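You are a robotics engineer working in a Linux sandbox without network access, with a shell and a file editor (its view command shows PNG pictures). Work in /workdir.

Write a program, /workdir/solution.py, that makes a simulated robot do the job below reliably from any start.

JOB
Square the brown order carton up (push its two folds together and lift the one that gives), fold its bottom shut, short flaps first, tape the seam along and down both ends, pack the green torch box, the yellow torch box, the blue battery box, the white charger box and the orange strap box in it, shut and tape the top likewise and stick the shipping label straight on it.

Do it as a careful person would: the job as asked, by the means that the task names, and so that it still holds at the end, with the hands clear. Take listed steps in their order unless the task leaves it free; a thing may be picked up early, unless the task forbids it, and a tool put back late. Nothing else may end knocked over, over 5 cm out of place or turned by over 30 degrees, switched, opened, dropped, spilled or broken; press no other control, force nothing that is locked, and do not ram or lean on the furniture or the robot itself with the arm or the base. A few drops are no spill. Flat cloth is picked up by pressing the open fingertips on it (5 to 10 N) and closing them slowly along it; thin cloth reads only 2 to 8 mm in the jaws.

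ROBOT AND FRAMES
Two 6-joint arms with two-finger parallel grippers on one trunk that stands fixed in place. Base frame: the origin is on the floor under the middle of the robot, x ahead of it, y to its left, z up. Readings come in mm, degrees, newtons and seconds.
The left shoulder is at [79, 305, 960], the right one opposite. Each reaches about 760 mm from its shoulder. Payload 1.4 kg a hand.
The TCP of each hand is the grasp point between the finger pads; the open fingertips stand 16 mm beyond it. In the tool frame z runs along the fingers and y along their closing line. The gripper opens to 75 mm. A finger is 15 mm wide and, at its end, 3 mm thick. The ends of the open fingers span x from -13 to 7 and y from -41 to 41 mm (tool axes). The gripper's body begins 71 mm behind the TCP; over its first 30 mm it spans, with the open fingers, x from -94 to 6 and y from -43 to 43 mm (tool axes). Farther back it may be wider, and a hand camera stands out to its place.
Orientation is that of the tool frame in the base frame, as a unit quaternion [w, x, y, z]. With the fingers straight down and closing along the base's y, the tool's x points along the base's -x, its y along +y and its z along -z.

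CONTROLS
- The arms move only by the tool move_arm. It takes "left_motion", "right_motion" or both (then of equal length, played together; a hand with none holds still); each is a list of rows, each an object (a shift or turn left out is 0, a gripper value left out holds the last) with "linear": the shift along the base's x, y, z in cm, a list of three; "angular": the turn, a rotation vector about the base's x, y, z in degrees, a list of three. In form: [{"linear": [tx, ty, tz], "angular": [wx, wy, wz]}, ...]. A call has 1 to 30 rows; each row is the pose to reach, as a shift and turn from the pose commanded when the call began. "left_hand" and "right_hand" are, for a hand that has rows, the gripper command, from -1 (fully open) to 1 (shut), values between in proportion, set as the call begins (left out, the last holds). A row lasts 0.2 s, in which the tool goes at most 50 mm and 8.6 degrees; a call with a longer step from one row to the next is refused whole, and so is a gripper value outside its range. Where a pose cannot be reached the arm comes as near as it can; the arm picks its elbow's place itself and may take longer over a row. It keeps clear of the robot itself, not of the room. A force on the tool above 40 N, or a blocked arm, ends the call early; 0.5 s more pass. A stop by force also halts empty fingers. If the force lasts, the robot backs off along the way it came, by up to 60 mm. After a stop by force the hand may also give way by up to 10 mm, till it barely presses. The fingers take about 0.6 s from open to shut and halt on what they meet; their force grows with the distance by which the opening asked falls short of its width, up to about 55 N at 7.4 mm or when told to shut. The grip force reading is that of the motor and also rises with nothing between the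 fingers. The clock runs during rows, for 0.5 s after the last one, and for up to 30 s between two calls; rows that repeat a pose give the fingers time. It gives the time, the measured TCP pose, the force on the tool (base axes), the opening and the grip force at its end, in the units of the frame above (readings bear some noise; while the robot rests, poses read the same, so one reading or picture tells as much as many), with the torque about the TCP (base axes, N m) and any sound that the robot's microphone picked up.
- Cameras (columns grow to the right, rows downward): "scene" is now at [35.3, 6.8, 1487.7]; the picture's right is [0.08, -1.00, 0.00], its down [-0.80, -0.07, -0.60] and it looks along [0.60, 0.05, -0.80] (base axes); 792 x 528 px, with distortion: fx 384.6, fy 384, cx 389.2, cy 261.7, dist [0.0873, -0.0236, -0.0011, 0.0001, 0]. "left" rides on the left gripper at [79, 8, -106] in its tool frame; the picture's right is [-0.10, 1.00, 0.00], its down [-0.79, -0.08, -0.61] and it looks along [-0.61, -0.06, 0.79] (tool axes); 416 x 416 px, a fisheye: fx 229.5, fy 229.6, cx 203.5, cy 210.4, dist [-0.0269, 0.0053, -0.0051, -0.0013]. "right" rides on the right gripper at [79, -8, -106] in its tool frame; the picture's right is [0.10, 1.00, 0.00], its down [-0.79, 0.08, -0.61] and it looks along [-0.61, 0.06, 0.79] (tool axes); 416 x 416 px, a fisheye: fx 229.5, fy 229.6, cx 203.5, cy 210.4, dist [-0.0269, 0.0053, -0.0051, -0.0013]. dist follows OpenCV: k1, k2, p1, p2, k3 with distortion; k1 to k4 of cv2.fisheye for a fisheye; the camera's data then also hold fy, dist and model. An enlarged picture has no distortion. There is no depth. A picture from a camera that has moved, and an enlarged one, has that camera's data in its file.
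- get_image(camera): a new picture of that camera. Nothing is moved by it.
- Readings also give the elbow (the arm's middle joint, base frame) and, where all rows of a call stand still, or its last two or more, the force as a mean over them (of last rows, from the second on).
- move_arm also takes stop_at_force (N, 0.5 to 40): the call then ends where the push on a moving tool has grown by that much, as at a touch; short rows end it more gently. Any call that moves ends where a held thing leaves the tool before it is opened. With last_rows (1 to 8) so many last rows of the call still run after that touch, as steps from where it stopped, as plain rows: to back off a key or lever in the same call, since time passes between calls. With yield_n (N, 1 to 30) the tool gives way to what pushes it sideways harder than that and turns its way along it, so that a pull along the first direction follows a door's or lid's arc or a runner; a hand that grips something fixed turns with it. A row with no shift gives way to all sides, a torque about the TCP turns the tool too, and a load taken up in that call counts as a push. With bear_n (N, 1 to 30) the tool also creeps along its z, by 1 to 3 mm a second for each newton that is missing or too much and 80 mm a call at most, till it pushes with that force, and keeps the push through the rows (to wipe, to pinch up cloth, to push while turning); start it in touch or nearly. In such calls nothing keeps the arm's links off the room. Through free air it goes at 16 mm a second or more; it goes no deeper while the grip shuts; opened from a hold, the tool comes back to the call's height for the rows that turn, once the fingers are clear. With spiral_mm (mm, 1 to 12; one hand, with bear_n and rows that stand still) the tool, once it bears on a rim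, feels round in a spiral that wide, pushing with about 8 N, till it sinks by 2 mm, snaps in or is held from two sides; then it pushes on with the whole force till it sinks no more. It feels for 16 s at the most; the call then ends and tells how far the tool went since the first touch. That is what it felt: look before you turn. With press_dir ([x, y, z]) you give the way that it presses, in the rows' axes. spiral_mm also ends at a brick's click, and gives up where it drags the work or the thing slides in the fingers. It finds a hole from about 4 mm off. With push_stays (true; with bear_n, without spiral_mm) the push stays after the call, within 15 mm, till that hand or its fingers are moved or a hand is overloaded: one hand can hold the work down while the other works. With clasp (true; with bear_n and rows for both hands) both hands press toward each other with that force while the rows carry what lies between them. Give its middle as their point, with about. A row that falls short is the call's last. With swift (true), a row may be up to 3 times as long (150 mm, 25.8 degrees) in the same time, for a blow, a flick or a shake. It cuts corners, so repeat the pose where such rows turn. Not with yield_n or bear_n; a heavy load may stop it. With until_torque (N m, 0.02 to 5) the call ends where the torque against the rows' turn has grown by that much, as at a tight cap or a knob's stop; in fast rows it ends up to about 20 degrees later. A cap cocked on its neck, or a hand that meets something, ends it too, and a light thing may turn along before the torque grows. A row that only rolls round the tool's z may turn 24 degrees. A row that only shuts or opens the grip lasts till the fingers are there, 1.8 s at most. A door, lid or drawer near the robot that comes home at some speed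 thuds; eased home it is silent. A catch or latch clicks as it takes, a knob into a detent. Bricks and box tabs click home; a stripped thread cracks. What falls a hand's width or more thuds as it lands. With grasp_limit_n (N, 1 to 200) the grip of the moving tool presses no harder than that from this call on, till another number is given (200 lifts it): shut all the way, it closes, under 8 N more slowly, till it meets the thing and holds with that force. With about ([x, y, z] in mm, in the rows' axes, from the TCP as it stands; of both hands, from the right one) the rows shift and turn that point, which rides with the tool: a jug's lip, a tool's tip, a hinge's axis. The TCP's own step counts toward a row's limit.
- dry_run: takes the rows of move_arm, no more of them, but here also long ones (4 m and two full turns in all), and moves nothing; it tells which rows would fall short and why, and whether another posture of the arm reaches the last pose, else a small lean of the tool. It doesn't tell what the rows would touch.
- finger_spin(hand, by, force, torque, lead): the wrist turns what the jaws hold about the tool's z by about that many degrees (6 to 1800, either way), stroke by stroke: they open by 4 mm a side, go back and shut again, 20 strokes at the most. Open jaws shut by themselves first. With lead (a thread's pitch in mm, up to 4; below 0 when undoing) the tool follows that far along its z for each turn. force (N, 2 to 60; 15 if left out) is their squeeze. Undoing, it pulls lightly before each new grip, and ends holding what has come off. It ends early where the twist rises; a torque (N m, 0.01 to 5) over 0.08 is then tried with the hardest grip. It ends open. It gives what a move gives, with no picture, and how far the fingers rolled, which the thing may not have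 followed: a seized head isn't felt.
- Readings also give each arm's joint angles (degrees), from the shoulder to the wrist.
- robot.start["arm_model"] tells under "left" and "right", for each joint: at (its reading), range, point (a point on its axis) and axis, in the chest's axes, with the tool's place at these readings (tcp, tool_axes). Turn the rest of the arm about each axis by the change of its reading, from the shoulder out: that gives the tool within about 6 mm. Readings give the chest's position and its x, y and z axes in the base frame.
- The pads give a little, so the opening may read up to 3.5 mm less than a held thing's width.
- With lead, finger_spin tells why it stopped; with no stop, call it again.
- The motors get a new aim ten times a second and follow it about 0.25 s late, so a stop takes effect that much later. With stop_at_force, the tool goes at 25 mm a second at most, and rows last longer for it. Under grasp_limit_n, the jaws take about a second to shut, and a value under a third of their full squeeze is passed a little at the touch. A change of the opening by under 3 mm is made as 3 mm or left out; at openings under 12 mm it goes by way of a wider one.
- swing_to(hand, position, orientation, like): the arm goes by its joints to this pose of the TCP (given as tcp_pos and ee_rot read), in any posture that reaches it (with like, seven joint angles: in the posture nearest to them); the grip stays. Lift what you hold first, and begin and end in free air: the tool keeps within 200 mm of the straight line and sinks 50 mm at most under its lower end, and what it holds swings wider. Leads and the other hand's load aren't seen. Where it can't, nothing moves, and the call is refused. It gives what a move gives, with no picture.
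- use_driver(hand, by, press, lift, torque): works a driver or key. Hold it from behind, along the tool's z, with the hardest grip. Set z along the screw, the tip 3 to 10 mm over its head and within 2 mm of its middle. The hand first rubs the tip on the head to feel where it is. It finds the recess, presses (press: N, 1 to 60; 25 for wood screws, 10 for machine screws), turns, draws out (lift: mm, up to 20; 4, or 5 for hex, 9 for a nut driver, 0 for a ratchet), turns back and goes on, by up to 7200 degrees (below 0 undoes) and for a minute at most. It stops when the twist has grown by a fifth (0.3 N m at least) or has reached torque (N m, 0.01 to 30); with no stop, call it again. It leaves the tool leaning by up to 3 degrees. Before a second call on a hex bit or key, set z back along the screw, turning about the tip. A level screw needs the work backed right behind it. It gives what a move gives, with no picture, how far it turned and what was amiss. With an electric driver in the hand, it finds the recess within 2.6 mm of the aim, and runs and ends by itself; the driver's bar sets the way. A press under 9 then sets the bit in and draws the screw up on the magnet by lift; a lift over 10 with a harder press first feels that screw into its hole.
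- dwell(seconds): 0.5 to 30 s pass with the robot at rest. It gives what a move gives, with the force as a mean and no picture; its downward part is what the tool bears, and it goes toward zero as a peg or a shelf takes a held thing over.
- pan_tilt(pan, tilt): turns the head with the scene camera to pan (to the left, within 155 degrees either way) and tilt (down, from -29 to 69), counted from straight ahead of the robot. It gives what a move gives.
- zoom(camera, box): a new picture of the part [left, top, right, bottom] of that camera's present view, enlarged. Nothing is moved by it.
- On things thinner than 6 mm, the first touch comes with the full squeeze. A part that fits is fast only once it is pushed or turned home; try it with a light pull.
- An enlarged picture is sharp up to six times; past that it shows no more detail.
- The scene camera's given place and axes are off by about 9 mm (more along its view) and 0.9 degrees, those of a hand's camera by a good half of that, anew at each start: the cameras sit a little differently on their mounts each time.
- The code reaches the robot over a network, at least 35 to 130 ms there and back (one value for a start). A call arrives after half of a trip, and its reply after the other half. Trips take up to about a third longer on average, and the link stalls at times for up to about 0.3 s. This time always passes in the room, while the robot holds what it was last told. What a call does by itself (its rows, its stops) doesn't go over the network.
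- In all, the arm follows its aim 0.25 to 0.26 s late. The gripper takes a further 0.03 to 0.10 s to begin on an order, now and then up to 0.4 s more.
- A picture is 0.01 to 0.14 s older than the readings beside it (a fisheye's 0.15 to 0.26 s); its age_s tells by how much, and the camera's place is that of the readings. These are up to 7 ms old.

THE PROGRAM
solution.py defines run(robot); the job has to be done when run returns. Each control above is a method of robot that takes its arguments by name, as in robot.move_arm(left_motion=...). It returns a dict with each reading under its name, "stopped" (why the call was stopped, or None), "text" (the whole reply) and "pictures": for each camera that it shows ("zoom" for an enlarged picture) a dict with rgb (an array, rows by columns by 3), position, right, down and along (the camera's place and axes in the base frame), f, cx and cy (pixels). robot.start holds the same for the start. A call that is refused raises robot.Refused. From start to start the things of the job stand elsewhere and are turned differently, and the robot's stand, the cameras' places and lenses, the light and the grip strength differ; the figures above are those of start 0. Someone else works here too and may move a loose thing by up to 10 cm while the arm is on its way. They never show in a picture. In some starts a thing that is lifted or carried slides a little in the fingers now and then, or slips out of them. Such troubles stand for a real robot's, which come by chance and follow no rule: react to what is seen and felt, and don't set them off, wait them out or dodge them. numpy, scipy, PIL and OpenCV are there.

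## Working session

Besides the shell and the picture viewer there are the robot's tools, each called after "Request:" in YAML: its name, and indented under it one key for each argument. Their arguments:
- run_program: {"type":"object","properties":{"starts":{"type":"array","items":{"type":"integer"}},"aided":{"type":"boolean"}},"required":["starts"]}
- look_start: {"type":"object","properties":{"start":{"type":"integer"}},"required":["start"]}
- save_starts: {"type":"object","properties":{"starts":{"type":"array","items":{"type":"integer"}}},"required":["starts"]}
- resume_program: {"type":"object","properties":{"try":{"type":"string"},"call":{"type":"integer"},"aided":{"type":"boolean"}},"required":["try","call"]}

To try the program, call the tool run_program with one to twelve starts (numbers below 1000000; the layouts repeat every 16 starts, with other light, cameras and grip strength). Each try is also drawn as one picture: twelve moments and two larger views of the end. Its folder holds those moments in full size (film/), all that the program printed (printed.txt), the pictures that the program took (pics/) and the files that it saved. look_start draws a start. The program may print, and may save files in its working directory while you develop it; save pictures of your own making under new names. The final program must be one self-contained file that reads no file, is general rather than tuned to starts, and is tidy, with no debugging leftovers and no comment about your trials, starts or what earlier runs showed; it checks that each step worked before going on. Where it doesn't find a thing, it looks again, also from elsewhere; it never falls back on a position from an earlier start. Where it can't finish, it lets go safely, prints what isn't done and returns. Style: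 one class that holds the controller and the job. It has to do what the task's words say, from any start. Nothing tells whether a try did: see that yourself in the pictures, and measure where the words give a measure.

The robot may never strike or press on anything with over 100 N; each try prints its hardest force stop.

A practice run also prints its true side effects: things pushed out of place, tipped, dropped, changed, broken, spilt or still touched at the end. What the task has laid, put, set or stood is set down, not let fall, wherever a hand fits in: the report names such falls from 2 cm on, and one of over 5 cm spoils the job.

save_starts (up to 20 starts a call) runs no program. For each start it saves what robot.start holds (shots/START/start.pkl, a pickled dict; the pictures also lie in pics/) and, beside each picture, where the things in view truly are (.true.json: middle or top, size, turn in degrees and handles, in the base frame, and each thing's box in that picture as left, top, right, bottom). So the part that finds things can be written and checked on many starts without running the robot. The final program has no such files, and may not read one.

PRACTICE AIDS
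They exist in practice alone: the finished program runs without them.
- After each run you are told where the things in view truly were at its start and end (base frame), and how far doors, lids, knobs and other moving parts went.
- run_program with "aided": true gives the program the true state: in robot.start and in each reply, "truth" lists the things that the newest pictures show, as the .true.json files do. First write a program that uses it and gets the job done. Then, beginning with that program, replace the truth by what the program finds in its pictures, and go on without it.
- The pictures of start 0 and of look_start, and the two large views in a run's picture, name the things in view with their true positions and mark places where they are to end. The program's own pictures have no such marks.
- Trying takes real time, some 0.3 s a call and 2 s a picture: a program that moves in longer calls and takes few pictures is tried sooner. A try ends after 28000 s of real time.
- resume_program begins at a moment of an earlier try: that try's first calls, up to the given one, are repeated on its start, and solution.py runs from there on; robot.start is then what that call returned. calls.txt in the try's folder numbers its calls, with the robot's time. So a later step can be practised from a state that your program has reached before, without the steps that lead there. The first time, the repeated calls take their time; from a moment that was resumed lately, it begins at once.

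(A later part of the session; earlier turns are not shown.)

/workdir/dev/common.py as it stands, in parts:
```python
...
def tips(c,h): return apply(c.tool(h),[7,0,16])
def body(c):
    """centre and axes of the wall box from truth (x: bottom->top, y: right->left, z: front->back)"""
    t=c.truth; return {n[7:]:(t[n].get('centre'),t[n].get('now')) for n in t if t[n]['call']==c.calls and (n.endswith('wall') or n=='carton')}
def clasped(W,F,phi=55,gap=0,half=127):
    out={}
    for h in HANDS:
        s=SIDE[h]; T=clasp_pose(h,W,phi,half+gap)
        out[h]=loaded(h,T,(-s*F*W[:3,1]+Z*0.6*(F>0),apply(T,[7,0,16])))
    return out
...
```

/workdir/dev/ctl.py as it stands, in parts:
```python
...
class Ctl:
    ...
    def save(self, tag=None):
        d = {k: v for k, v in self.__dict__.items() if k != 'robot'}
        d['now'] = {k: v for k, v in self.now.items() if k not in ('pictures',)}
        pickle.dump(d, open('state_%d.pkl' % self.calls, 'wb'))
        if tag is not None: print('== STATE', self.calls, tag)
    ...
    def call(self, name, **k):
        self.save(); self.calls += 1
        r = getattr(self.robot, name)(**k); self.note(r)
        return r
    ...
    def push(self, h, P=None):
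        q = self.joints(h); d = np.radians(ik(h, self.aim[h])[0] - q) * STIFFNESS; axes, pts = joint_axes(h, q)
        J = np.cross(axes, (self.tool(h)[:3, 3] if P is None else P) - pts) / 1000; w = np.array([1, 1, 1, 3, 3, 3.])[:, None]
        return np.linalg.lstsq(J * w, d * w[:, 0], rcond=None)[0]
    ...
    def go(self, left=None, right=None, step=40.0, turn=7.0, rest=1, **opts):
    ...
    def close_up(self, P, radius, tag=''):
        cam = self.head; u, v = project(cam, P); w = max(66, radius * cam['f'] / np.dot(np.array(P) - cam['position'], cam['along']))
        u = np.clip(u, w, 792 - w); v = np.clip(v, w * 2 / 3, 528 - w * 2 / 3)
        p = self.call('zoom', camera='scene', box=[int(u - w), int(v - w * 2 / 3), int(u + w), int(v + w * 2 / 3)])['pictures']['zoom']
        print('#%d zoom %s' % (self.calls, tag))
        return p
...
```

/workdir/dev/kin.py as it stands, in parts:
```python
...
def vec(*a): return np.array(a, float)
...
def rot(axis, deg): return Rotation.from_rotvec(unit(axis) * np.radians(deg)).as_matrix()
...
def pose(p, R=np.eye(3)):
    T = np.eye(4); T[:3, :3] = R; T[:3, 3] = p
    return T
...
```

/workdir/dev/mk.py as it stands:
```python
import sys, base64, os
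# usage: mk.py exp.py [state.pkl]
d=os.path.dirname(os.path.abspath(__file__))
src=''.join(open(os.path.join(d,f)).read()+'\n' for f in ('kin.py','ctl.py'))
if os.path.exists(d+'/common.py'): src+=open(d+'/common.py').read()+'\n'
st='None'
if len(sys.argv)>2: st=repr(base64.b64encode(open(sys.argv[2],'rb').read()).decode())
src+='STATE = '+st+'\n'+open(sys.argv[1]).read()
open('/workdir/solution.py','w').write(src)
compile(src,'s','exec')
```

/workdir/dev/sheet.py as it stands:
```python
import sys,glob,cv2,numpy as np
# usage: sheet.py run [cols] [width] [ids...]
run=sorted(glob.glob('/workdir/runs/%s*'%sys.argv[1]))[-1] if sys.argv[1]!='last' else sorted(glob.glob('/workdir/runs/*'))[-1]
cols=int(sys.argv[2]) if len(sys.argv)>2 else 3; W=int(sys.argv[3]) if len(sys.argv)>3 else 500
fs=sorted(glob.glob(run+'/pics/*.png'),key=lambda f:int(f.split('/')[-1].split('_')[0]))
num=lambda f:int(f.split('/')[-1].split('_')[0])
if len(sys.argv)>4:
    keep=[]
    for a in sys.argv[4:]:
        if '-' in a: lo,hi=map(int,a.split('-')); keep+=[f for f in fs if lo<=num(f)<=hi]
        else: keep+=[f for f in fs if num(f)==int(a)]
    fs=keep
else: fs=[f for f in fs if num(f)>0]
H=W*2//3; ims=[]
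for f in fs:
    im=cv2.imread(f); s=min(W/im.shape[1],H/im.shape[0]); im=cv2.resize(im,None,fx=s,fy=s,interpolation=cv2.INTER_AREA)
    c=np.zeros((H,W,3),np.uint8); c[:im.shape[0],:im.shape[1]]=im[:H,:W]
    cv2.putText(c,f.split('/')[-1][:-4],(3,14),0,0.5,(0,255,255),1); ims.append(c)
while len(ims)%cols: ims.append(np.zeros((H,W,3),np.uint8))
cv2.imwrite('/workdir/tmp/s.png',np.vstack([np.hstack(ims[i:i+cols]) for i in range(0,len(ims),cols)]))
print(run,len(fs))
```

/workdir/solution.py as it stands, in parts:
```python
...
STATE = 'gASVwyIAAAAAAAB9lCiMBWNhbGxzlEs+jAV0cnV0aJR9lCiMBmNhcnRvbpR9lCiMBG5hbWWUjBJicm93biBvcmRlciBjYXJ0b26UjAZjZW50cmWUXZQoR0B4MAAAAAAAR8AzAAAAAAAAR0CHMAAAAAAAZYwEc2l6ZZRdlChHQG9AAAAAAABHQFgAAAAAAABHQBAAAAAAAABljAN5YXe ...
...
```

View /workdir/tmp/s.png

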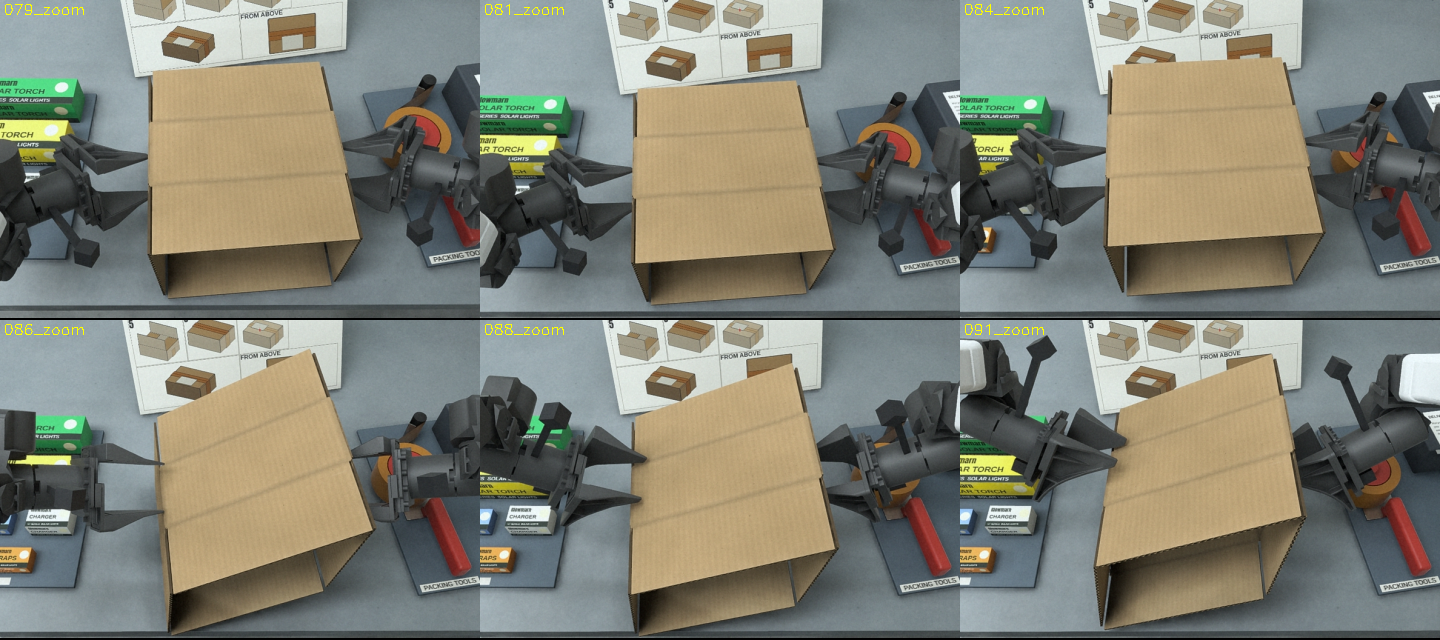

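```bash
cd /workdir; cat > dev/e8.py <<'E'
def run(robot):
    c=Ctl(robot,STATE)
    P=vec(388,-19,860); W=lambda P,p,yaw=4: pose(P,rot(Z,yaw)@rot(Y,p))
    F=10
    def see(): c.close_up(P+vec(0,0,80),260); print('  ',body(c),'gap %.1f'%np.linalg.norm(tips(c,'left')-tips(c,'right')))
    c.go(**clasped(W(P+vec(0,0,90),30),F),step=10,rest=2); see()
    for p in (36,42,48,56,66,80): c.go(**clasped(W(P+vec(0,0,90),p),F),step=10,turn=3,rest=1); see()
E
python3 dev/mk.py dev/e8.py runs/020_start14/state_66.pkl
```

```text
(no output)
```

Request:
resume_program:
  try: "020_start14"
  call: 66
  aided: true

```text
start 14: the program ran to its end; ended at 133 s after 14 calls; force stops 0; side effects: none; picture: runs/021_start14/film.png
truly, at the start (base frame, mm): green torch box middle [580.0, 355.0, 776.0], turned -90.0 degrees; brown order carton inside top [337.0, 103.0, 834.0], turned -89.0 degrees; yellow torch box middle [490.0, 355.0, 776.0], turned -90.0 degrees; blue battery box middle [410.0, 408.0, 759.0], turned -90.0 degrees; white charger box middle [409.0, 304.0, 765.0], turned -90.0 degrees; orange strap box middle [340.0, 357.0, 760.0], turned -90.0 degrees; shipping label middle [549.0, -468.0, 823.0], turned -81.0 degrees; brown order carton back bottom flap middle [287.0, -77.0, 752.0], turned to 0.1 degrees (shut 90.0, open 0.0); brown order carton back wall middle [381.0, -76.0, 752.0], turned to 178.0 degrees (shut 90.0, open 0.0); brown order carton front bottom flap middle [286.0, 103.0, 742.0], turned to -0.0 degrees (shut 90.0, open 0.0); brown order carton left bottom flap middle [289.0, 138.0, 749.0], turned to 0.1 degrees (shut 90.0, open 0.0); brown order carton left wall middle [379.0, 139.0, 749.0], turned to 2.0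 degrees (shut 90.0, open 0.0); brown order carton back top flap middle [475.0, -75.0, 752.0], turned to 0.1 degrees (shut 90.0, open 0.0); order board middle [460.0, 356.0, 744.0], turned -90.0 degrees; brown order carton front top flap middle [473.0, 104.0, 742.0], turned to -0.0 degrees (shut 90.0, open 0.0); brown order carton left top flap middle [469.0, 139.0, 749.0], turned to 0.1 degrees (shut 90.0, open 0.0)
truly, at the end (base frame, mm): green torch box middle [580.0, 355.0, 776.0], turned -90.0 degrees; yellow torch box middle [490.0, 355.0, 776.0], turned -90.0 degrees; blue battery box middle [410.0, 408.0, 759.0], turned -90.0 degrees; white charger box middle [409.0, 304.0, 765.0], turned -90.0 degrees; orange strap box middle [340.0, 357.0, 760.0], turned -90.0 degrees; shipping label middle [549.0, -468.0, 823.0], turned -81.0 degrees; brown order carton back wall middle [376.0, -39.0, 925.0], turned to 95.9 degrees (shut 90.0, open 0.0); brown order carton right wall middle [376.0, -157.0, 833.0], turned to 84.1 degrees (shut 90.0, open 0.0); brown order carton left wall middle [375.0, 97.0, 833.0], turned to 84.1 degrees (shut 90.0, open 0.0); brown order carton back top flap middle [470.0, -39.0, 924.0], turned to 0.2 degrees (shut 90.0, open 0.0); brown order carton back bottom flap middle [282.0, -39.0, 924.0], turned to 0.1 degrees (shut 90.0, open 0.0); brown order carton right top flap middle [466.0, -156.0, 833.0], turned to -0.1 degrees (shut 90.0, open 0.0); brown order carton left bottom flap middle [285.0, 97.0, 833.0], turned to 0.0 degrees (shut 90.0, open 0.0); brown order carton right bottom flap middle [287.0, -157.0, 833.0], turned to -0.1 degrees (shut 90.0, open 0.0); brown order carton left top flap middle [465.0, 98.0, 833.0],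 turned to -0.6 degrees (shut 90.0, open 0.0); red tape gun middle [459.0, -325.0, 777.0], turned 9.0 degrees
truly, parts that move: brown order carton back bottom flap turns from 90 (shut) to 0 (open) degrees: 0.1 at the start, 0.1 to 0.1 on the way, 0.1 at the end; brown order carton back wall turns from 90 (shut) to 0 (open) degrees: 178 at the start, 86.7 to 178 on the way, 95.9 at the end; brown order carton front bottom flap turns from 90 (shut) to 0 (open) degrees: -0 at the start, -0 to 0.1 on the way, 0.1 at the end; brown order carton left bottom flap turns from 90 (shut) to 0 (open) degrees: 0.1 at the start, 0 to 0.1 on the way, 0 at the end; brown order carton left wall turns from 90 (shut) to 0 (open) degrees: 2 at the start, 2 to 93.3 on the way, 84.1 at the end; brown order carton back top flap turns from 90 (shut) to 0 (open) degrees: 0.1 at the start, 0 to 0.2 on the way, 0.2 at the end; brown order carton front top flap turns from 90 (shut) to 0 (open) degrees: -0 at the start, -0 to -0 on the way, -0 at the end; brown order carton left top flap turns from 90 (shut) to 0 (open) degrees: 0.1 at the start, -0.7 to 0.1 on the way, -0.6 at the end
ght wall': ([396.0, -146.0, 921.0], 89.6), 'back wall': ([388.0, -20.0, 1012.0], 90.4)} gap 250.6
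#69  l p [366.1 110.6 961.9] e [ 4.3  2.1 -0.6] F [-0.3  0.5 -1.6] P [-1.  -0.6  0.3] w 59.7 q [  6   3 151 -36  40  96]
#69  r p [ 381.9 -149.   953.8] e [ 2.5 -3.3 -5.8] F [-0.3  0.  -0.6] P [-0.1  2.   1.2] w 60.3 q [ -3  12 139 -14  25  79]
#70 zoom 
   {'left wall': ([375.0, 113.0, 833.0], 93.3), 'right wall': ([377.0, -141.0, 838.0], 93.3), 'back wall': ([376.0, -7.0, 927.0], 86.7)} gap 225.6
#71  l p [363.7 108.5 963.2] e [ 1.   0.1 -0.4] F [ 0.   0.5 -1.2] P [-0.6  0.6  0.3] w 59.7 q [  6   2 148 -27  38  97]
#71  r p [ 380.6 -146.1  958.4] e [ 0.2 -0.5 -2.4] F [-1.   0.2  0.2] P [0.1 0.5 0.5] w 60.3 q [ -3  12 135  -3  25  78]
#72 zoom 
   {'left wall': ([375.0, 110.0, 834.0], 92.1), 'right wall': ([376.0, -144.0, 834.0], 92.1), 'back wall': ([376.0, -14.0, 925.0], 87.9)} gap 220.5
#73  l p [365.6 108.7 965.4] e [2.  0.3 0.8] F [ 1.2 -0.8 -0.3] P [-0.7  0.5  0.1] w 59.7 q [  6   2 146 -19  38  98]
#73  r p [ 380.6 -145.5  960.3] e [-0.9 -0.1 -1.6] F [-1.6 -1.2 -0.2] P [ 0.2 -0.2  0.3] w 60.3 q [ -2  12 132   6  25  77]
#74 zoom 
   {'left wall': ([375.0, 100.0, 834.0], 86.3), 'right wall': ([376.0, -153.0, 833.0], 86.3), 'back wall': ([376.0, -32.0, 925.0], 93.7)} gap 220.0
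#75  l p [365.6 107.6 967.6] e [ 0.5 -0.8  1.8] F [-0.4 -0.7  0.8] P [-0.4  0.5 -0.2] w 59.7 q [  6   2 142  -8  36 100]
#75  r p [ 382.8 -145.9  962.5] e [-0.3 -0.8 -0.7] F [ 1.7 -0.6  0.4] P [0.2 0.7 0.1] w 60.3 q [ -2  13 127  18  27  76]
#76 zoom 
   {'left wall': ([375.0, 97.0, 833.0], 84.3), 'right wall': ([376.0, -156.0, 833.0], 84.3), 'back wall': ([376.0, -38.0, 925.0], 95.7)} gap 219.4
#77  l p [367.7 107.9 968.3] e [ 0.7 -0.6  1.5] F [-1.2 -0.9  0.6] P [-0.3  0.5 -0.1] w 59.7 q [  6   4 136   6  35 100]
#77  r p [ 384.6 -144.9  964. ] e [-0.7 -0.1 -0.4] F [ 1.4 -0.9 -0.1] P [ 0.  -0.1  0. ] w 60.3 q [ -2  16 120  32  28  76]
#78 zoom 
   {'left wall': ([375.0, 97.0, 833.0], 84.1), 'right wall': ([376.0, -157.0, 833.0], 84.1), 'back wall': ([376.0, -39.0, 925.0], 95.9)} gap 218.7
#79  l p [370.9 108.  969.5] e [ 0.8 -0.5  1.9] F [-1.4 -0.2 -0.4] P [-0.2  0.1 -0.3] w 59.7 q [  5   9 127  23  33 101]
#79  r p [ 387.6 -145.1  964.5] e [-0.9 -0.7 -0.9] F [-0.5  0.1  0.3] P [0.3 0.3 0.1] w 60.3 q [ -2  22 111  50  30  76]
#80 zoom 
   {'left wall': ([375.0, 97.0, 833.0], 84.1), 'right wall': ([376.0, -157.0, 833.0], 84.1), 'back wall': ([376.0, -39.0, 925.0], 95.9)} gap 219.1
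```

```bash
cd /workdir; python3 dev/sheet.py last 3 480 85-199; head -12 $(ls -d runs/* | tail -1)/printed.txt | cut -c1-200
```

```text
/workdir/runs/021_start14 7
#67  l p [374.6 122.9 951.6] e [13.6 14.4 -9.6] F [-0.3  8.  -1.2] P [-0.1 -8.4  1.1] w 59.7 q [  4   5 154 -43  42  95]
#67  r p [ 392.8 -161.4  950.8] e [ 14.3 -15.5  -7.5] F [ 1.4 -9.  -1.2] P [-0.8  9.1  1. ] w 60.3 q [ -5  12 142 -26  26  81]
#68 zoom 
   {'left wall': ([378.0, 107.0, 921.0], 89.6), 'right wall': ([396.0, -146.0, 921.0], 89.6), 'back wall': ([388.0, -20.0, 1012.0], 90.4)} gap 250.6
#69  l p [366.1 110.6 961.9] e [ 4.3  2.1 -0.6] F [-0.3  0.5 -1.6] P [-1.  -0.6  0.3] w 59.7 q [  6   3 151 -36  40  96]
#69  r p [ 381.9 -149.   953.8] e [ 2.5 -3.3 -5.8] F [-0.3  0.  -0.6] P [-0.1  2.   1.2] w 60.3 q [ -3  12 139 -14  25  79]
#70 zoom 
   {'left wall': ([375.0, 113.0, 833.0], 93.3), 'right wall': ([377.0, -141.0, 838.0], 93.3), 'back wall': ([376.0, -7.0, 927.0], 86.7)} gap 225.6
#71  l p [363.7 108.5 963.2] e [ 1.   0.1 -0.4] F [ 0.   0.5 -1.2] P [-0.6  0.6  0.3] w 59.7 q [  6   2 148 -27  38  97]
#71  r p [ 380.6 -146.1  958.4] e [ 0.2 -0.5 -2.4] F [-1.   0.2  0.2] P [0.1 0.5 0.5] w 60.3 q [ -3  12 135  -3  25  78]
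#72 zoom 
   {'left wall': ([375.0, 110.0, 834.0], 92.1), 'right wall': ([376.0, -144.0, 834.0], 92.1), 'back wall': ([376.0, -14.0, 925.0], 87.9)} gap 220.5
```

View /workdir/tmp/s.png

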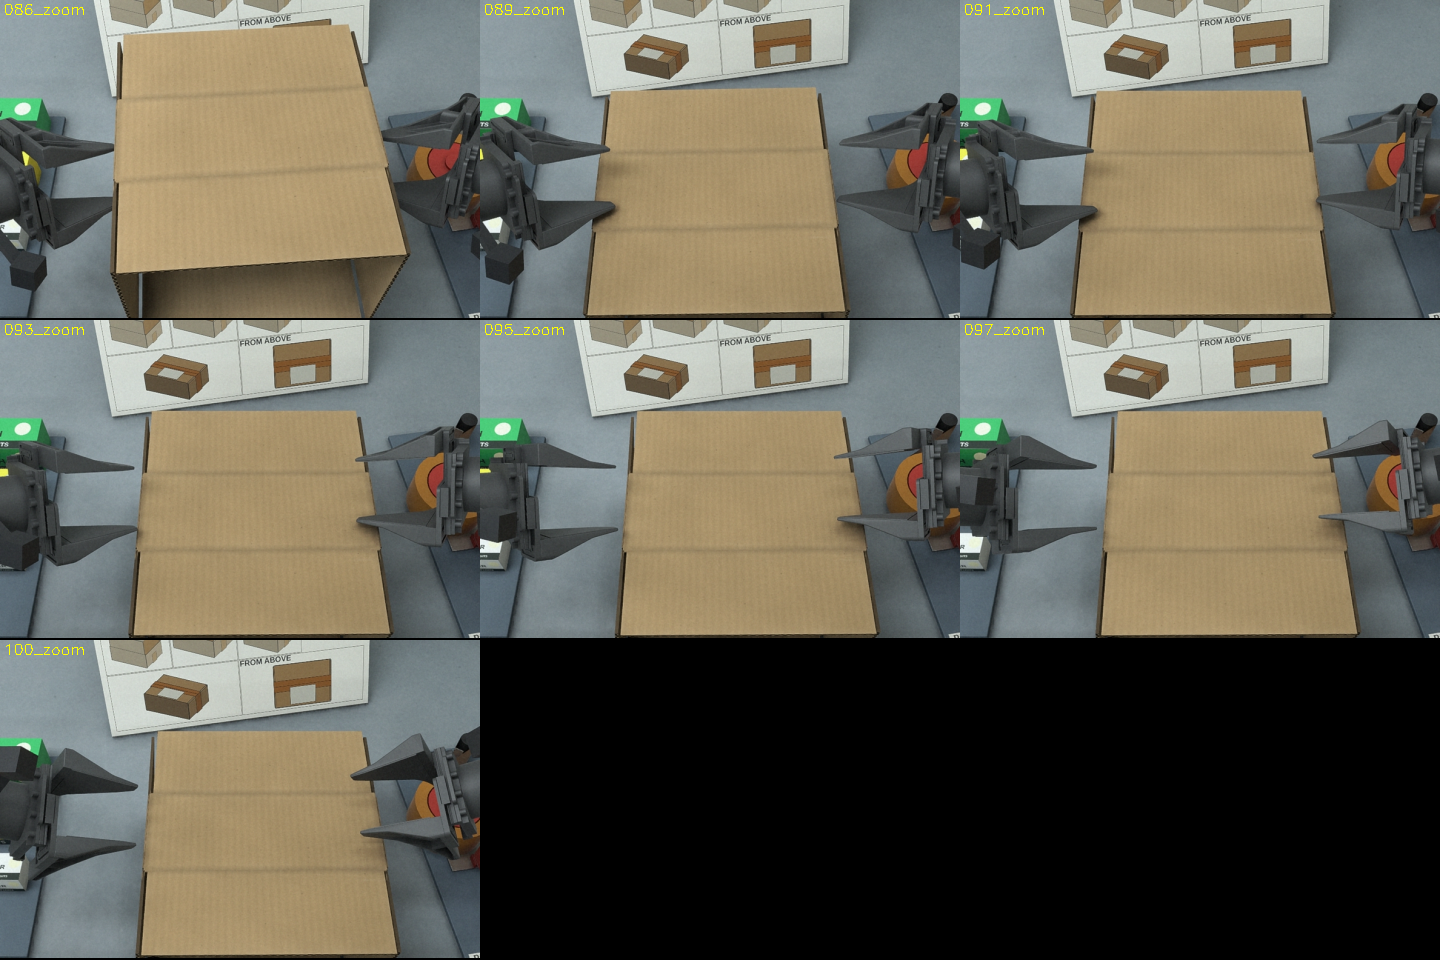

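```bash
cd /workdir; cat > dev/e8.py <<'E'
def run(robot):
    c=Ctl(robot,STATE)
    P=vec(388,-19,950); W=lambda P,p,yaw=4: pose(P,rot(Z,yaw)@rot(Y,p))
    F=10
    def see(t):
        c.close_up(P,260); b=body(c); print('>>',t,b.get('left wall'),b.get('right wall'),b.get('back wall'),'gap %.1f'%np.linalg.norm(tips(c,'left')-tips(c,'right')))
    c.verbose=False
    c.call('dwell',seconds=5); see('dwell')
    c.go(**clasped(W(P+vec(-30,0,0),30),F),step=10,rest=2); see('x')
    c.go(**clasped(W(P+vec(0,30,0),30),F),step=10,rest=2); see('y')
    for p in (31,33,36,42,60): c.go(**clasped(W(P+vec(0,30,0),p),F),step=10,turn=1,rest=1); see(p)
E
python3 dev/mk.py dev/e8.py runs/021_start14/state_68.pkl
```

```text
(no output)
```

Request:
resume_program:
  try: "021_start14"
  call: 68
  aided: true

```text
start 14: the program ran to its end; ended at 145 s after 16 calls; force stops 0; side effects: none; picture: runs/022_start14/film.png
truly, at the start (base frame, mm): green torch box middle [580.0, 355.0, 776.0], turned -90.0 degrees; brown order carton inside top [337.0, 103.0, 834.0], turned -89.0 degrees; yellow torch box middle [490.0, 355.0, 776.0], turned -90.0 degrees; blue battery box middle [410.0, 408.0, 759.0], turned -90.0 degrees; white charger box middle [409.0, 304.0, 765.0], turned -90.0 degrees; orange strap box middle [340.0, 357.0, 760.0], turned -90.0 degrees; shipping label middle [549.0, -468.0, 823.0], turned -81.0 degrees; brown order carton back bottom flap middle [287.0, -77.0, 752.0], turned to 0.1 degrees (shut 90.0, open 0.0); brown order carton back wall middle [381.0, -76.0, 752.0], turned to 178.0 degrees (shut 90.0, open 0.0); brown order carton front bottom flap middle [286.0, 103.0, 742.0], turned to -0.0 degrees (shut 90.0,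 open 0.0); brown order carton left bottom flap middle [289.0, 138.0, 749.0], turned to 0.1 degrees (shut 90.0, open 0.0); brown order carton left wall middle [379.0, 139.0, 749.0], turned to 2.0 degrees (shut 90.0, open 0.0); brown order carton back top flap middle [475.0, -75.0, 752.0], turned to 0.1 degrees (shut 90.0, open 0.0); order board middle [460.0, 356.0, 744.0], turned -90.0 degrees; brown order carton front top flap middle [473.0, 104.0, 742.0], turned to -0.0 degrees (shut 90.0, open 0.0); brown order carton left top flap middle [469.0, 139.0, 749.0], turned to 0.1 degrees (shut 90.0, open 0.0)
truly, at the end (base frame, mm): brown order carton middle [371.0, 7.0, 742.0], turned -89.0 degrees; green torch box middle [580.0, 355.0, 776.0], turned -90.0 degrees; yellow torch box middle [490.0, 355.0, 776.0], turned -90.0 degrees; blue battery box middle [410.0, 408.0, 759.0], turned -90.0 degrees; white charger box middle [409.0, 304.0, 765.0], turned -90.0 degrees; orange strap box middle [340.0, 357.0, 760.0], turned -90.0 degrees; shipping label middle [549.0, -468.0, 823.0], turned -81.0 degrees; brown order carton back wall middle [372.0, -12.0, 924.0], turned to 96.0 degrees (shut 90.0, open 0.0); brown order carton right wall middle [375.0, -129.0, 833.0], turned to 84.0 degrees (shut 90.0, open 0.0); brown order carton left wall middle [368.0, 124.0, 833.0], turned to 84.0 degrees (shut 90.0, open 0.0); brown order carton back top flap middle [466.0, -9.0, 924.0], turned to 0.3 degrees (shut 90.0, open 0.0); brown order carton back bottom flap middle [278.0, -14.0, 924.0], turned to 0.2 degrees (shut 90.0, open 0.0); brown order carton right top flap middle [465.0, -127.0, 833.0], turned to -0.1 degrees (shut 90.0, open 0.0); brown order carton left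 bottom flap middle [279.0, 122.0, 833.0], turned to 0.1 degrees (shut 90.0, open 0.0); brown order carton right bottom flap middle [285.0, -132.0, 833.0], turned to -0.1 degrees (shut 90.0, open 0.0); brown order carton left top flap middle [458.0, 127.0, 833.0], turned to -0.6 degrees (shut 90.0, open 0.0)
truly, parts that move: brown order carton back bottom flap turns from 90 (shut) to 0 (open) degrees: 0.1 at the start, 0.1 to 0.2 on the way, 0.2 at the end; brown order carton back wall turns from 90 (shut) to 0 (open) degrees: 178 at the start, 87 to 178 on the way, 96 at the end; brown order carton front bottom flap turns from 90 (shut) to 0 (open) degrees: -0 at the start, -0 to -0 on the way, 0 at the end; brown order carton left bottom flap turns from 90 (shut) to 0 (open) degrees: 0.1 at the start, 0 to 0.1 on the way, 0.1 at the end; brown order carton left wall turns from 90 (shut) to 0 (open) degrees: 2 at the start, 2 to 93 on the way, 84 at the end; brown order carton back top flap turns from 90 (shut) to 0 (open) degrees: 0.1 at the start, 0 to 0.3 on the way, 0.3 at the end; brown order carton front top flap turns from 90 (shut) to 0 (open) degrees: -0 at the start, -0 to -0 on the way, -0 at the end; brown order carton left top flap turns from 90 (shut) to 0 (open) degrees: 0.1 at the start, -0.7 to 0.1 on the way, -0.6 at the end
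#70 zoom 
>> dwell ([378.0, 108.0, 921.0], 89.6) ([396.0, -146.0, 921.0], 89.6) ([388.0, -19.0, 1013.0], 90.4) gap 250.4
#72 zoom 
>> x ([349.0, 108.0, 922.0], 90.2) ([367.0, -145.0, 920.0], 90.2) ([359.0, -19.0, 1012.0], 89.8) gap 251.1
#74 zoom 
>> y ([379.0, 137.0, 922.0], 90.2) ([395.0, -116.0, 921.0], 90.2) ([387.0, 11.0, 1013.0], 89.8) gap 250.5
#76 zoom 
>> 31 ([378.0, 137.0, 921.0], 90.0) ([395.0, -116.0, 920.0], 90.0) ([389.0, 11.0, 1012.0], 90.0) gap 250.4
#78 zoom 
>> 33 ([368.0, 134.0, 834.0], 70.9) ([386.0, -105.0, 917.0], 70.9) ([376.0, 15.0, 967.0], 109.1) gap 230.1
#80 zoom 
>> 36 ([368.0, 137.0, 833.0], 74.8) ([382.0, -104.0, 911.0], 74.8) ([374.0, 22.0, 964.0], 105.2) gap 224.6
#82 zoom 
>> 42 ([368.0, 138.0, 833.0], 93.0) ([375.0, -115.0, 834.0], 93.0) ([371.0, 16.0, 925.0], 87.0) gap 220.9
#84 zoom 
>> 60 ([368.0, 124.0, 833.0], 84.0) ([375.0, -129.0, 833.0], 84.0) ([372.0, -12.0, 924.0], 96.0) gap 219.6
```

```bash
cd /workdir; cat > dev/e8.py <<'E'
def run(robot):
    c=Ctl(robot,STATE)
    P=vec(388,-19,860); W=lambda P,p,yaw=4: pose(P,rot(Z,yaw)@rot(Y,p))
    F=14
    for dz in (-10,-20,-35,-50): c.go(**clasped(W(P+vec(0,0,dz),30),F),step=10,rest=2)
    c.go(**clasped(W(P+vec(0,0,-20),30),F),step=10,rest=2)
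    for p in (33,36,42): c.go(**clasped(W(P+vec(0,0,-20),p),F),step=10,turn=1,rest=1); c.close_up(P,260); print(body(c))
E
python3 dev/mk.py dev/e8.py runs/020_start14/state_64.pkl
```

```text
(no output)
```

Request:
resume_program:
  try: "020_start14"
  call: 64
  aided: true

```text
start 14: the program ran to its end; ended at 133 s after 11 calls; force stops 0; side effects: od carton right is still touched; od carton left is still touched; picture: runs/023_start14/film.png
truly, at the start (base frame, mm): green torch box middle [580.0, 355.0, 776.0], turned -90.0 degrees; brown order carton inside top [337.0, 103.0, 834.0], turned -89.0 degrees; yellow torch box middle [490.0, 355.0, 776.0], turned -90.0 degrees; blue battery box middle [410.0, 408.0, 759.0], turned -90.0 degrees; white charger box middle [409.0, 304.0, 765.0], turned -90.0 degrees; orange strap box middle [340.0, 357.0, 760.0], turned -90.0 degrees; shipping label middle [549.0, -468.0, 823.0], turned -81.0 degrees; brown order carton back bottom flap middle [287.0, -77.0, 752.0], turned to 0.1 degrees (shut 90.0, open 0.0); brown order carton back wall middle [381.0, -76.0, 752.0], turned to 178.0 degrees (shut 90.0, open 0.0); brown order carton front bottom flap middle [286.0, 103.0, 742.0], turned to -0.0 degrees (shut 90.0, open 0.0); brown order carton left bottom flap middle [289.0, 138.0, 749.0], turned to 0.1 degrees (shut 90.0, open 0.0); brown order carton left wall middle [379.0, 139.0, 749.0], turned to 2.0 degrees (shut 90.0, open 0.0); brown order carton back top flap middle [475.0, -75.0, 752.0], turned to 0.1 degrees (shut 90.0, open 0.0); order board middle [460.0, 356.0, 744.0], turned -90.0 degrees; brown order carton front top flap middle [473.0, 104.0, 742.0], turned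 to -0.0 degrees (shut 90.0, open 0.0); brown order carton left top flap middle [469.0, 139.0, 749.0], turned to 0.1 degrees (shut 90.0, open 0.0)
truly, at the end (base frame, mm): green torch box middle [580.0, 355.0, 776.0], turned -90.0 degrees; yellow torch box middle [490.0, 355.0, 776.0], turned -90.0 degrees; blue battery box middle [410.0, 408.0, 759.0], turned -90.0 degrees; white charger box middle [409.0, 304.0, 765.0], turned -90.0 degrees; orange strap box middle [340.0, 357.0, 760.0], turned -90.0 degrees; shipping label middle [549.0, -468.0, 823.0], turned -81.0 degrees; brown order carton left wall middle [376.0, 107.0, 834.0], turned to 90.2 degrees (shut 90.0, open 0.0); brown order carton right wall middle [392.0, -146.0, 834.0], turned to 90.1 degrees (shut 90.0, open 0.0); brown order carton right bottom flap middle [302.0, -152.0, 834.0], turned to -0.1 degrees (shut 90.0, open 0.0); brown order carton left top flap middle [465.0, 113.0, 834.0], turned to -0.7 degrees (shut 90.0, open 0.0); brown order carton left bottom flap middle [286.0, 101.0, 834.0], turned to 0.0 degrees (shut 90.0, open 0.0); brown order carton right top flap middle [481.0, -140.0, 834.0], turned to -0.1 degrees (shut 90.0, open 0.0); brown order carton back wall middle [384.0, -19.0, 925.0], turned to 89.9 degrees (shut 90.0, open 0.0); brown order carton back bottom flap middle [290.0, -25.0, 925.0], turned to 0.1 degrees (shut 90.0, open 0.0); brown order carton back top flap middle [477.0, -13.0, 925.0], turned to 0.0 degrees (shut 90.0, open 0.0); red tape gun middle [459.0, -325.0, 777.0], turned 9.0 degrees
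truly, parts that move: brown order carton back bottom flap turns from 90 (shut) to 0 (open) degrees: 0.1 at the start, 0.1 to 0.1 on the way, 0.1 at the end; brown order carton back wall turns from 90 (shut) to 0 (open) degrees: 178 at the start, 89.9 to 178 on the way, 89.9 at the end; brown order carton front bottom flap turns from 90 (shut) to 0 (open) degrees: -0 at the start, -0 to -0 on the way, -0 at the end; brown order carton left bottom flap turns from 90 (shut) to 0 (open) degrees: 0.1 at the start, 0 to 0.1 on the way, 0 at the end; brown order carton left wall turns from 90 (shut) to 0 (open) degrees: 2 at the start, 2 to 90.2 on the way, 90.2 at the end; brown order carton back top flap turns from 90 (shut) to 0 (open) degrees: 0.1 at the start, 0 to 0.1 on the way, 0 at the end; brown order carton front top flap turns from 90 (shut) to 0 (open) degrees: -0 at the start, -0 to -0 on the way, -0 at the end; brown order carton left top flap turns from 90 (shut) to 0 (open) degrees: 0.1 at the start, -0.7 to 0.1 on the way, -0.7 at the end
] F [-2.5 14.6  4.2] P [  2.4 -15.6  -2.5] w 59.7 q [  4  37 155 -79  41  96]
#65  r p [ 392.  -161.1  862.9] e [ 21.5 -21.5   3.4] F [ -0.3 -14.1   4.2] P [-0.5 14.3 -2.5] w 60.0 q [ -5  36 143 -52  24  81]
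#66  l p [372.  121.3 863.2] e [16.1 18.8  9.9] F [-4.4 16.8  5.8] P [  3.5 -17.3  -5.3] w 59.2 q [  4  40 154 -84  39  96]
#66  r p [ 391.7 -161.8  862.2] e [ 21.3 -22.2  12.7] F [ -1.1 -15.3   7.6] P [ 0.  16.1 -5.6] w 59.7 q [ -6  38 142 -56  22  81]
#67  l p [373.  120.4 861.4] e [17.  17.9 23.2] F [-3.3 19.1 15. ] P [  3.9 -18.1  -8.8] w 58.6 q [  4  44 153 -88  37  98]
#67  r p [ 392.4 -164.5  859.8] e [ 22.1 -24.9  25.3] F [  0.4 -17.4   9.5] P [  0.4  18.7 -10.2] w 60.0 q [ -6  41 141 -60  19  83]
   margin left -1.3872861032628663
#68  l p [375.2 121.3 845.5] e [19.2 18.8 22.3] F [-0.5 18.9 15.8] P [  3.5 -18.1  -8.6] w 58.6 q [  3  48 151 -88  36  99]
#68  r p [ 393.5 -163.9  849.5] e [ 23.4 -24.3  30. ] F [  0.1 -15.8  11. ] P [ -0.   18.1 -12. ] w 59.7 q [ -6  45 140 -64  18  83]
   margin left 0.21157809423570484
#69  l p [372.8 121.7 849.6] e [16.9 19.2 -3.7] F [-0.2 14.  -0.8] P [  1.6 -14.2  -1.2] w 59.7 q [  4  41 154 -81  41  95]
#69  r p [ 391.4 -161.1  851.3] e [ 21.  -21.5   1.8] F [  0.7 -13.3   0.9] P [-0.4 14.8 -2.2] w 60.0 q [ -6  40 142 -56  23  80]
#70  l p [375.  121.8 850.8] e [18.6 19.3 -3.3] F [-2.6 13.4  0.2] P [  1.  -13.6  -1.4] w 59.7 q [  4  40 154 -78  41  96]
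#70  r p [ 394.  -161.   852.9] e [ 23.1 -21.5   2.5] F [  2.3 -11.3   0. ] P [-1.3 13.7 -2.4] w 60.3 q [ -5  38 141 -51  24  79]
#71 zoom 
{'left wall': ([379.0, 107.0, 835.0], 89.8), 'right wall': ([397.0, -146.0, 835.0], 89.7), 'back wall': ([392.0, -20.0, 927.0], 90.3)}
#72  l p [377.9 122.2 852.3] e [20.9 19.7 -2.7] F [-0.4 12.7 -0.5] P [  0.  -12.8  -1.3] w 59.7 q [  4  38 153 -74  41  96]
#72  r p [ 396.7 -160.7  854.4] e [ 25.2 -21.3   3.3] F [  2.  -10.2   2.6] P [-2.  13.2 -2.7] w 60.6 q [ -5  37 140 -45  25  79]
#73 zoom 
{'left wall': ([381.0, 107.0, 837.0], 89.7), 'right wall': ([400.0, -146.0, 837.0], 89.7), 'back wall': ([397.0, -19.0, 928.0], 90.3)}
#74  l p [375.7 122.5 845.5] e [ 17.4  20.1 -11.1] F [-1.  12.3 -1.8] P [  0.3 -12.6   0.5] w 59.7 q [  4  35 152 -62  41  97]
#74  r p [ 391.2 -160.4  846. ] e [ 18.5 -21.2  -6.6] F [  0.4 -12.6   0.4] P [-0.5 13.6 -0. ] w 60.3 q [ -5  35 139 -32  26  77]
#75 zoom 
{'left wall': ([376.0, 107.0, 834.0], 90.2), 'right wall': ([392.0, -146.0, 834.0], 90.1), 'back wall': ([384.0, -19.0, 925.0], 89.9)}
```

```bash
cd /workdir; cat > dev/e8.py <<'E'
def run(robot):
    c=Ctl(robot,STATE); c.verbose=False; c.calls+=1
    P=vec(388,-19,840); W=lambda P,p,yaw=4: pose(P,rot(Z,yaw)@rot(Y,p))
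    F=12
    def see(t):
        c.close_up(P+vec(0,0,70),260); b=body(c); print('>>',t,b.get('left wall'),b.get('right wall'),b.get('back wall'),'gap %.1f'%np.linalg.norm(tips(c,'left')-tips(c,'right')),c.push('left'))
    c.go(**clasped(W(P+vec(0,0,90),42),F),step=15,rest=1); see('up')
    for p in (45,48,54,66,90,120): c.go(**clasped(W(P+vec(0,0,90),p),F),step=10,turn=3,rest=1); see(p)
    c.save()
E
python3 dev/mk.py dev/e8.py runs/023_start14/state_74.pkl
```

```text
(no output)
```

Request:
resume_program:
  try: "023_start14"
  call: 75
  aided: true

```text
start 14: the program ran to its end; ended at 146 s after 14 calls; force stops 0; side effects: od carton back is still touched; picture: runs/024_start14/film.png
truly, at the start (base frame, mm): green torch box middle [580.0, 355.0, 776.0], turned -90.0 degrees; brown order carton inside top [337.0, 103.0, 834.0], turned -89.0 degrees; yellow torch box middle [490.0, 355.0, 776.0], turned -90.0 degrees; blue battery box middle [410.0, 408.0, 759.0], turned -90.0 degrees; white charger box middle [409.0, 304.0, 765.0], turned -90.0 degrees; orange strap box middle [340.0, 357.0, 760.0], turned -90.0 degrees; shipping label middle [549.0, -468.0, 823.0], turned -81.0 degrees; brown order carton back bottom flap middle [287.0, -77.0, 752.0], turned to 0.1 degrees (shut 90.0, open 0.0); brown order carton back wall middle [381.0, -76.0, 752.0], turned to 178.0 degrees (shut 90.0, open 0.0); brown order carton front bottom flap middle [286.0, 103.0, 742.0], turned to -0.0 degrees (shut 90.0, open 0.0); brown order carton left bottom flap middle [289.0, 138.0, 749.0], turned to 0.1 degrees (shut 90.0, open 0.0); brown order carton left wall middle [379.0, 139.0, 749.0], turned to 2.0 degrees (shut 90.0,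 open 0.0); brown order carton back top flap middle [475.0, -75.0, 752.0], turned to 0.1 degrees (shut 90.0, open 0.0); order board middle [460.0, 356.0, 744.0], turned -90.0 degrees; brown order carton front top flap middle [473.0, 104.0, 742.0], turned to -0.0 degrees (shut 90.0, open 0.0); brown order carton left top flap middle [469.0, 139.0, 749.0], turned to 0.1 degrees (shut 90.0, open 0.0)
truly, at the end (base frame, mm): green torch box middle [580.0, 355.0, 776.0], turned -90.0 degrees; yellow torch box middle [490.0, 355.0, 776.0], turned -90.0 degrees; blue battery box middle [410.0, 408.0, 759.0], turned -90.0 degrees; white charger box middle [409.0, 304.0, 765.0], turned -90.0 degrees; orange strap box middle [340.0, 357.0, 760.0], turned -90.0 degrees; shipping label middle [549.0, -468.0, 823.0], turned -81.0 degrees; brown order carton back wall middle [382.0, -31.0, 925.0], turned to 93.8 degrees (shut 90.0, open 0.0); brown order carton left wall middle [375.0, 101.0, 834.0], turned to 86.2 degrees (shut 90.0, open 0.0); brown order carton right wall middle [389.0, -152.0, 833.0], turned to 86.2 degrees (shut 90.0, open 0.0); brown order carton back top flap middle [476.0, -26.0, 925.0], turned to 0.0 degrees (shut 90.0, open 0.0); brown order carton left top flap middle [464.0, 107.0, 834.0], turned to -0.7 degrees (shut 90.0, open 0.0); brown order carton right top flap middle [479.0, -147.0, 833.0], turned to -0.1 degrees (shut 90.0, open 0.0); brown order carton left bottom flap middle [285.0, 96.0, 834.0], turned to 0.0 degrees (shut 90.0, open 0.0); brown order carton back bottom flap middle [288.0, -36.0, 925.0], turned to 0.1 degrees (shut 90.0, open 0.0); brown order carton right bottom flap middle [299.0, -157.0, 833.0], turned to -0.1 degrees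 (shut 90.0, open 0.0); brown order carton front top flap middle [475.0, -14.0, 742.0], turned to 0.9 degrees (shut 90.0, open 0.0)
truly, parts that move: brown order carton back bottom flap turns from 90 (shut) to 0 (open) degrees: 0.1 at the start, 0.1 to 0.1 on the way, 0.1 at the end; brown order carton back wall turns from 90 (shut) to 0 (open) degrees: 178 at the start, 89.4 to 178 on the way, 93.8 at the end; brown order carton front bottom flap turns from 90 (shut) to 0 (open) degrees: -0 at the start, -0 to 0.8 on the way, 0.8 at the end; brown order carton left bottom flap turns from 90 (shut) to 0 (open) degrees: 0.1 at the start, 0 to 0.1 on the way, 0 at the end; brown order carton left wall turns from 90 (shut) to 0 (open) degrees: 2 at the start, 2 to 90.6 on the way, 86.2 at the end; brown order carton back top flap turns from 90 (shut) to 0 (open) degrees: 0.1 at the start, 0 to 0.1 on the way, 0 at the end; brown order carton front top flap turns from 90 (shut) to 0 (open) degrees: -0 at the start, -0 to 0.9 on the way, 0.9 at the end; brown order carton left top flap turns from 90 (shut) to 0 (open) degrees: 0.1 at the start, -0.7 to 0.1 on the way, -0.7 at the end
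#77 zoom 
>> up ([376.0, 107.0, 834.0], 90.0) ([392.0, -146.0, 834.0], 90.0) ([384.0, -20.0, 925.0], 90.0) gap 249.2 [  0.7 -11.1   0.2]
#79 zoom 
>> 45 ([376.0, 107.0, 834.0], 90.0) ([392.0, -146.0, 834.0], 90.0) ([384.0, -20.0, 925.0], 90.0) gap 249.2 [  0.3 -10.6   0.5]
#81 zoom 
>> 48 ([376.0, 107.0, 834.0], 89.9) ([392.0, -147.0, 834.0], 89.9) ([384.0, -20.0, 925.0], 90.1) gap 248.7 [  0.5 -10.5   0.5]
#83 zoom 
>> 54 ([376.0, 106.0, 834.0], 89.6) ([392.0, -147.0, 834.0], 89.6) ([384.0, -21.0, 925.0], 90.4) gap 248.3 [  0.3 -10.1   0.3]
#85 zoom 
>> 66 ([376.0, 106.0, 834.0], 89.4) ([392.0, -147.0, 834.0], 89.4) ([384.0, -22.0, 925.0], 90.6) gap 248.4 [ 0.2 -9.6  0.3]
#87 zoom 
>> 90 ([374.0, 108.0, 834.0], 90.2) ([389.0, -146.0, 834.0], 90.2) ([381.0, -19.0, 925.0], 89.8) gap 215.5 [-0.4 -1.1 -0.2]
   margin right -1.588079166535394
#89 zoom 
>> 120 ([375.0, 101.0, 834.0], 86.2) ([389.0, -152.0, 833.0], 86.2) ([382.0, -31.0, 925.0], 93.8) gap 211.3 [ 0.  -0.4 -1.5]
```

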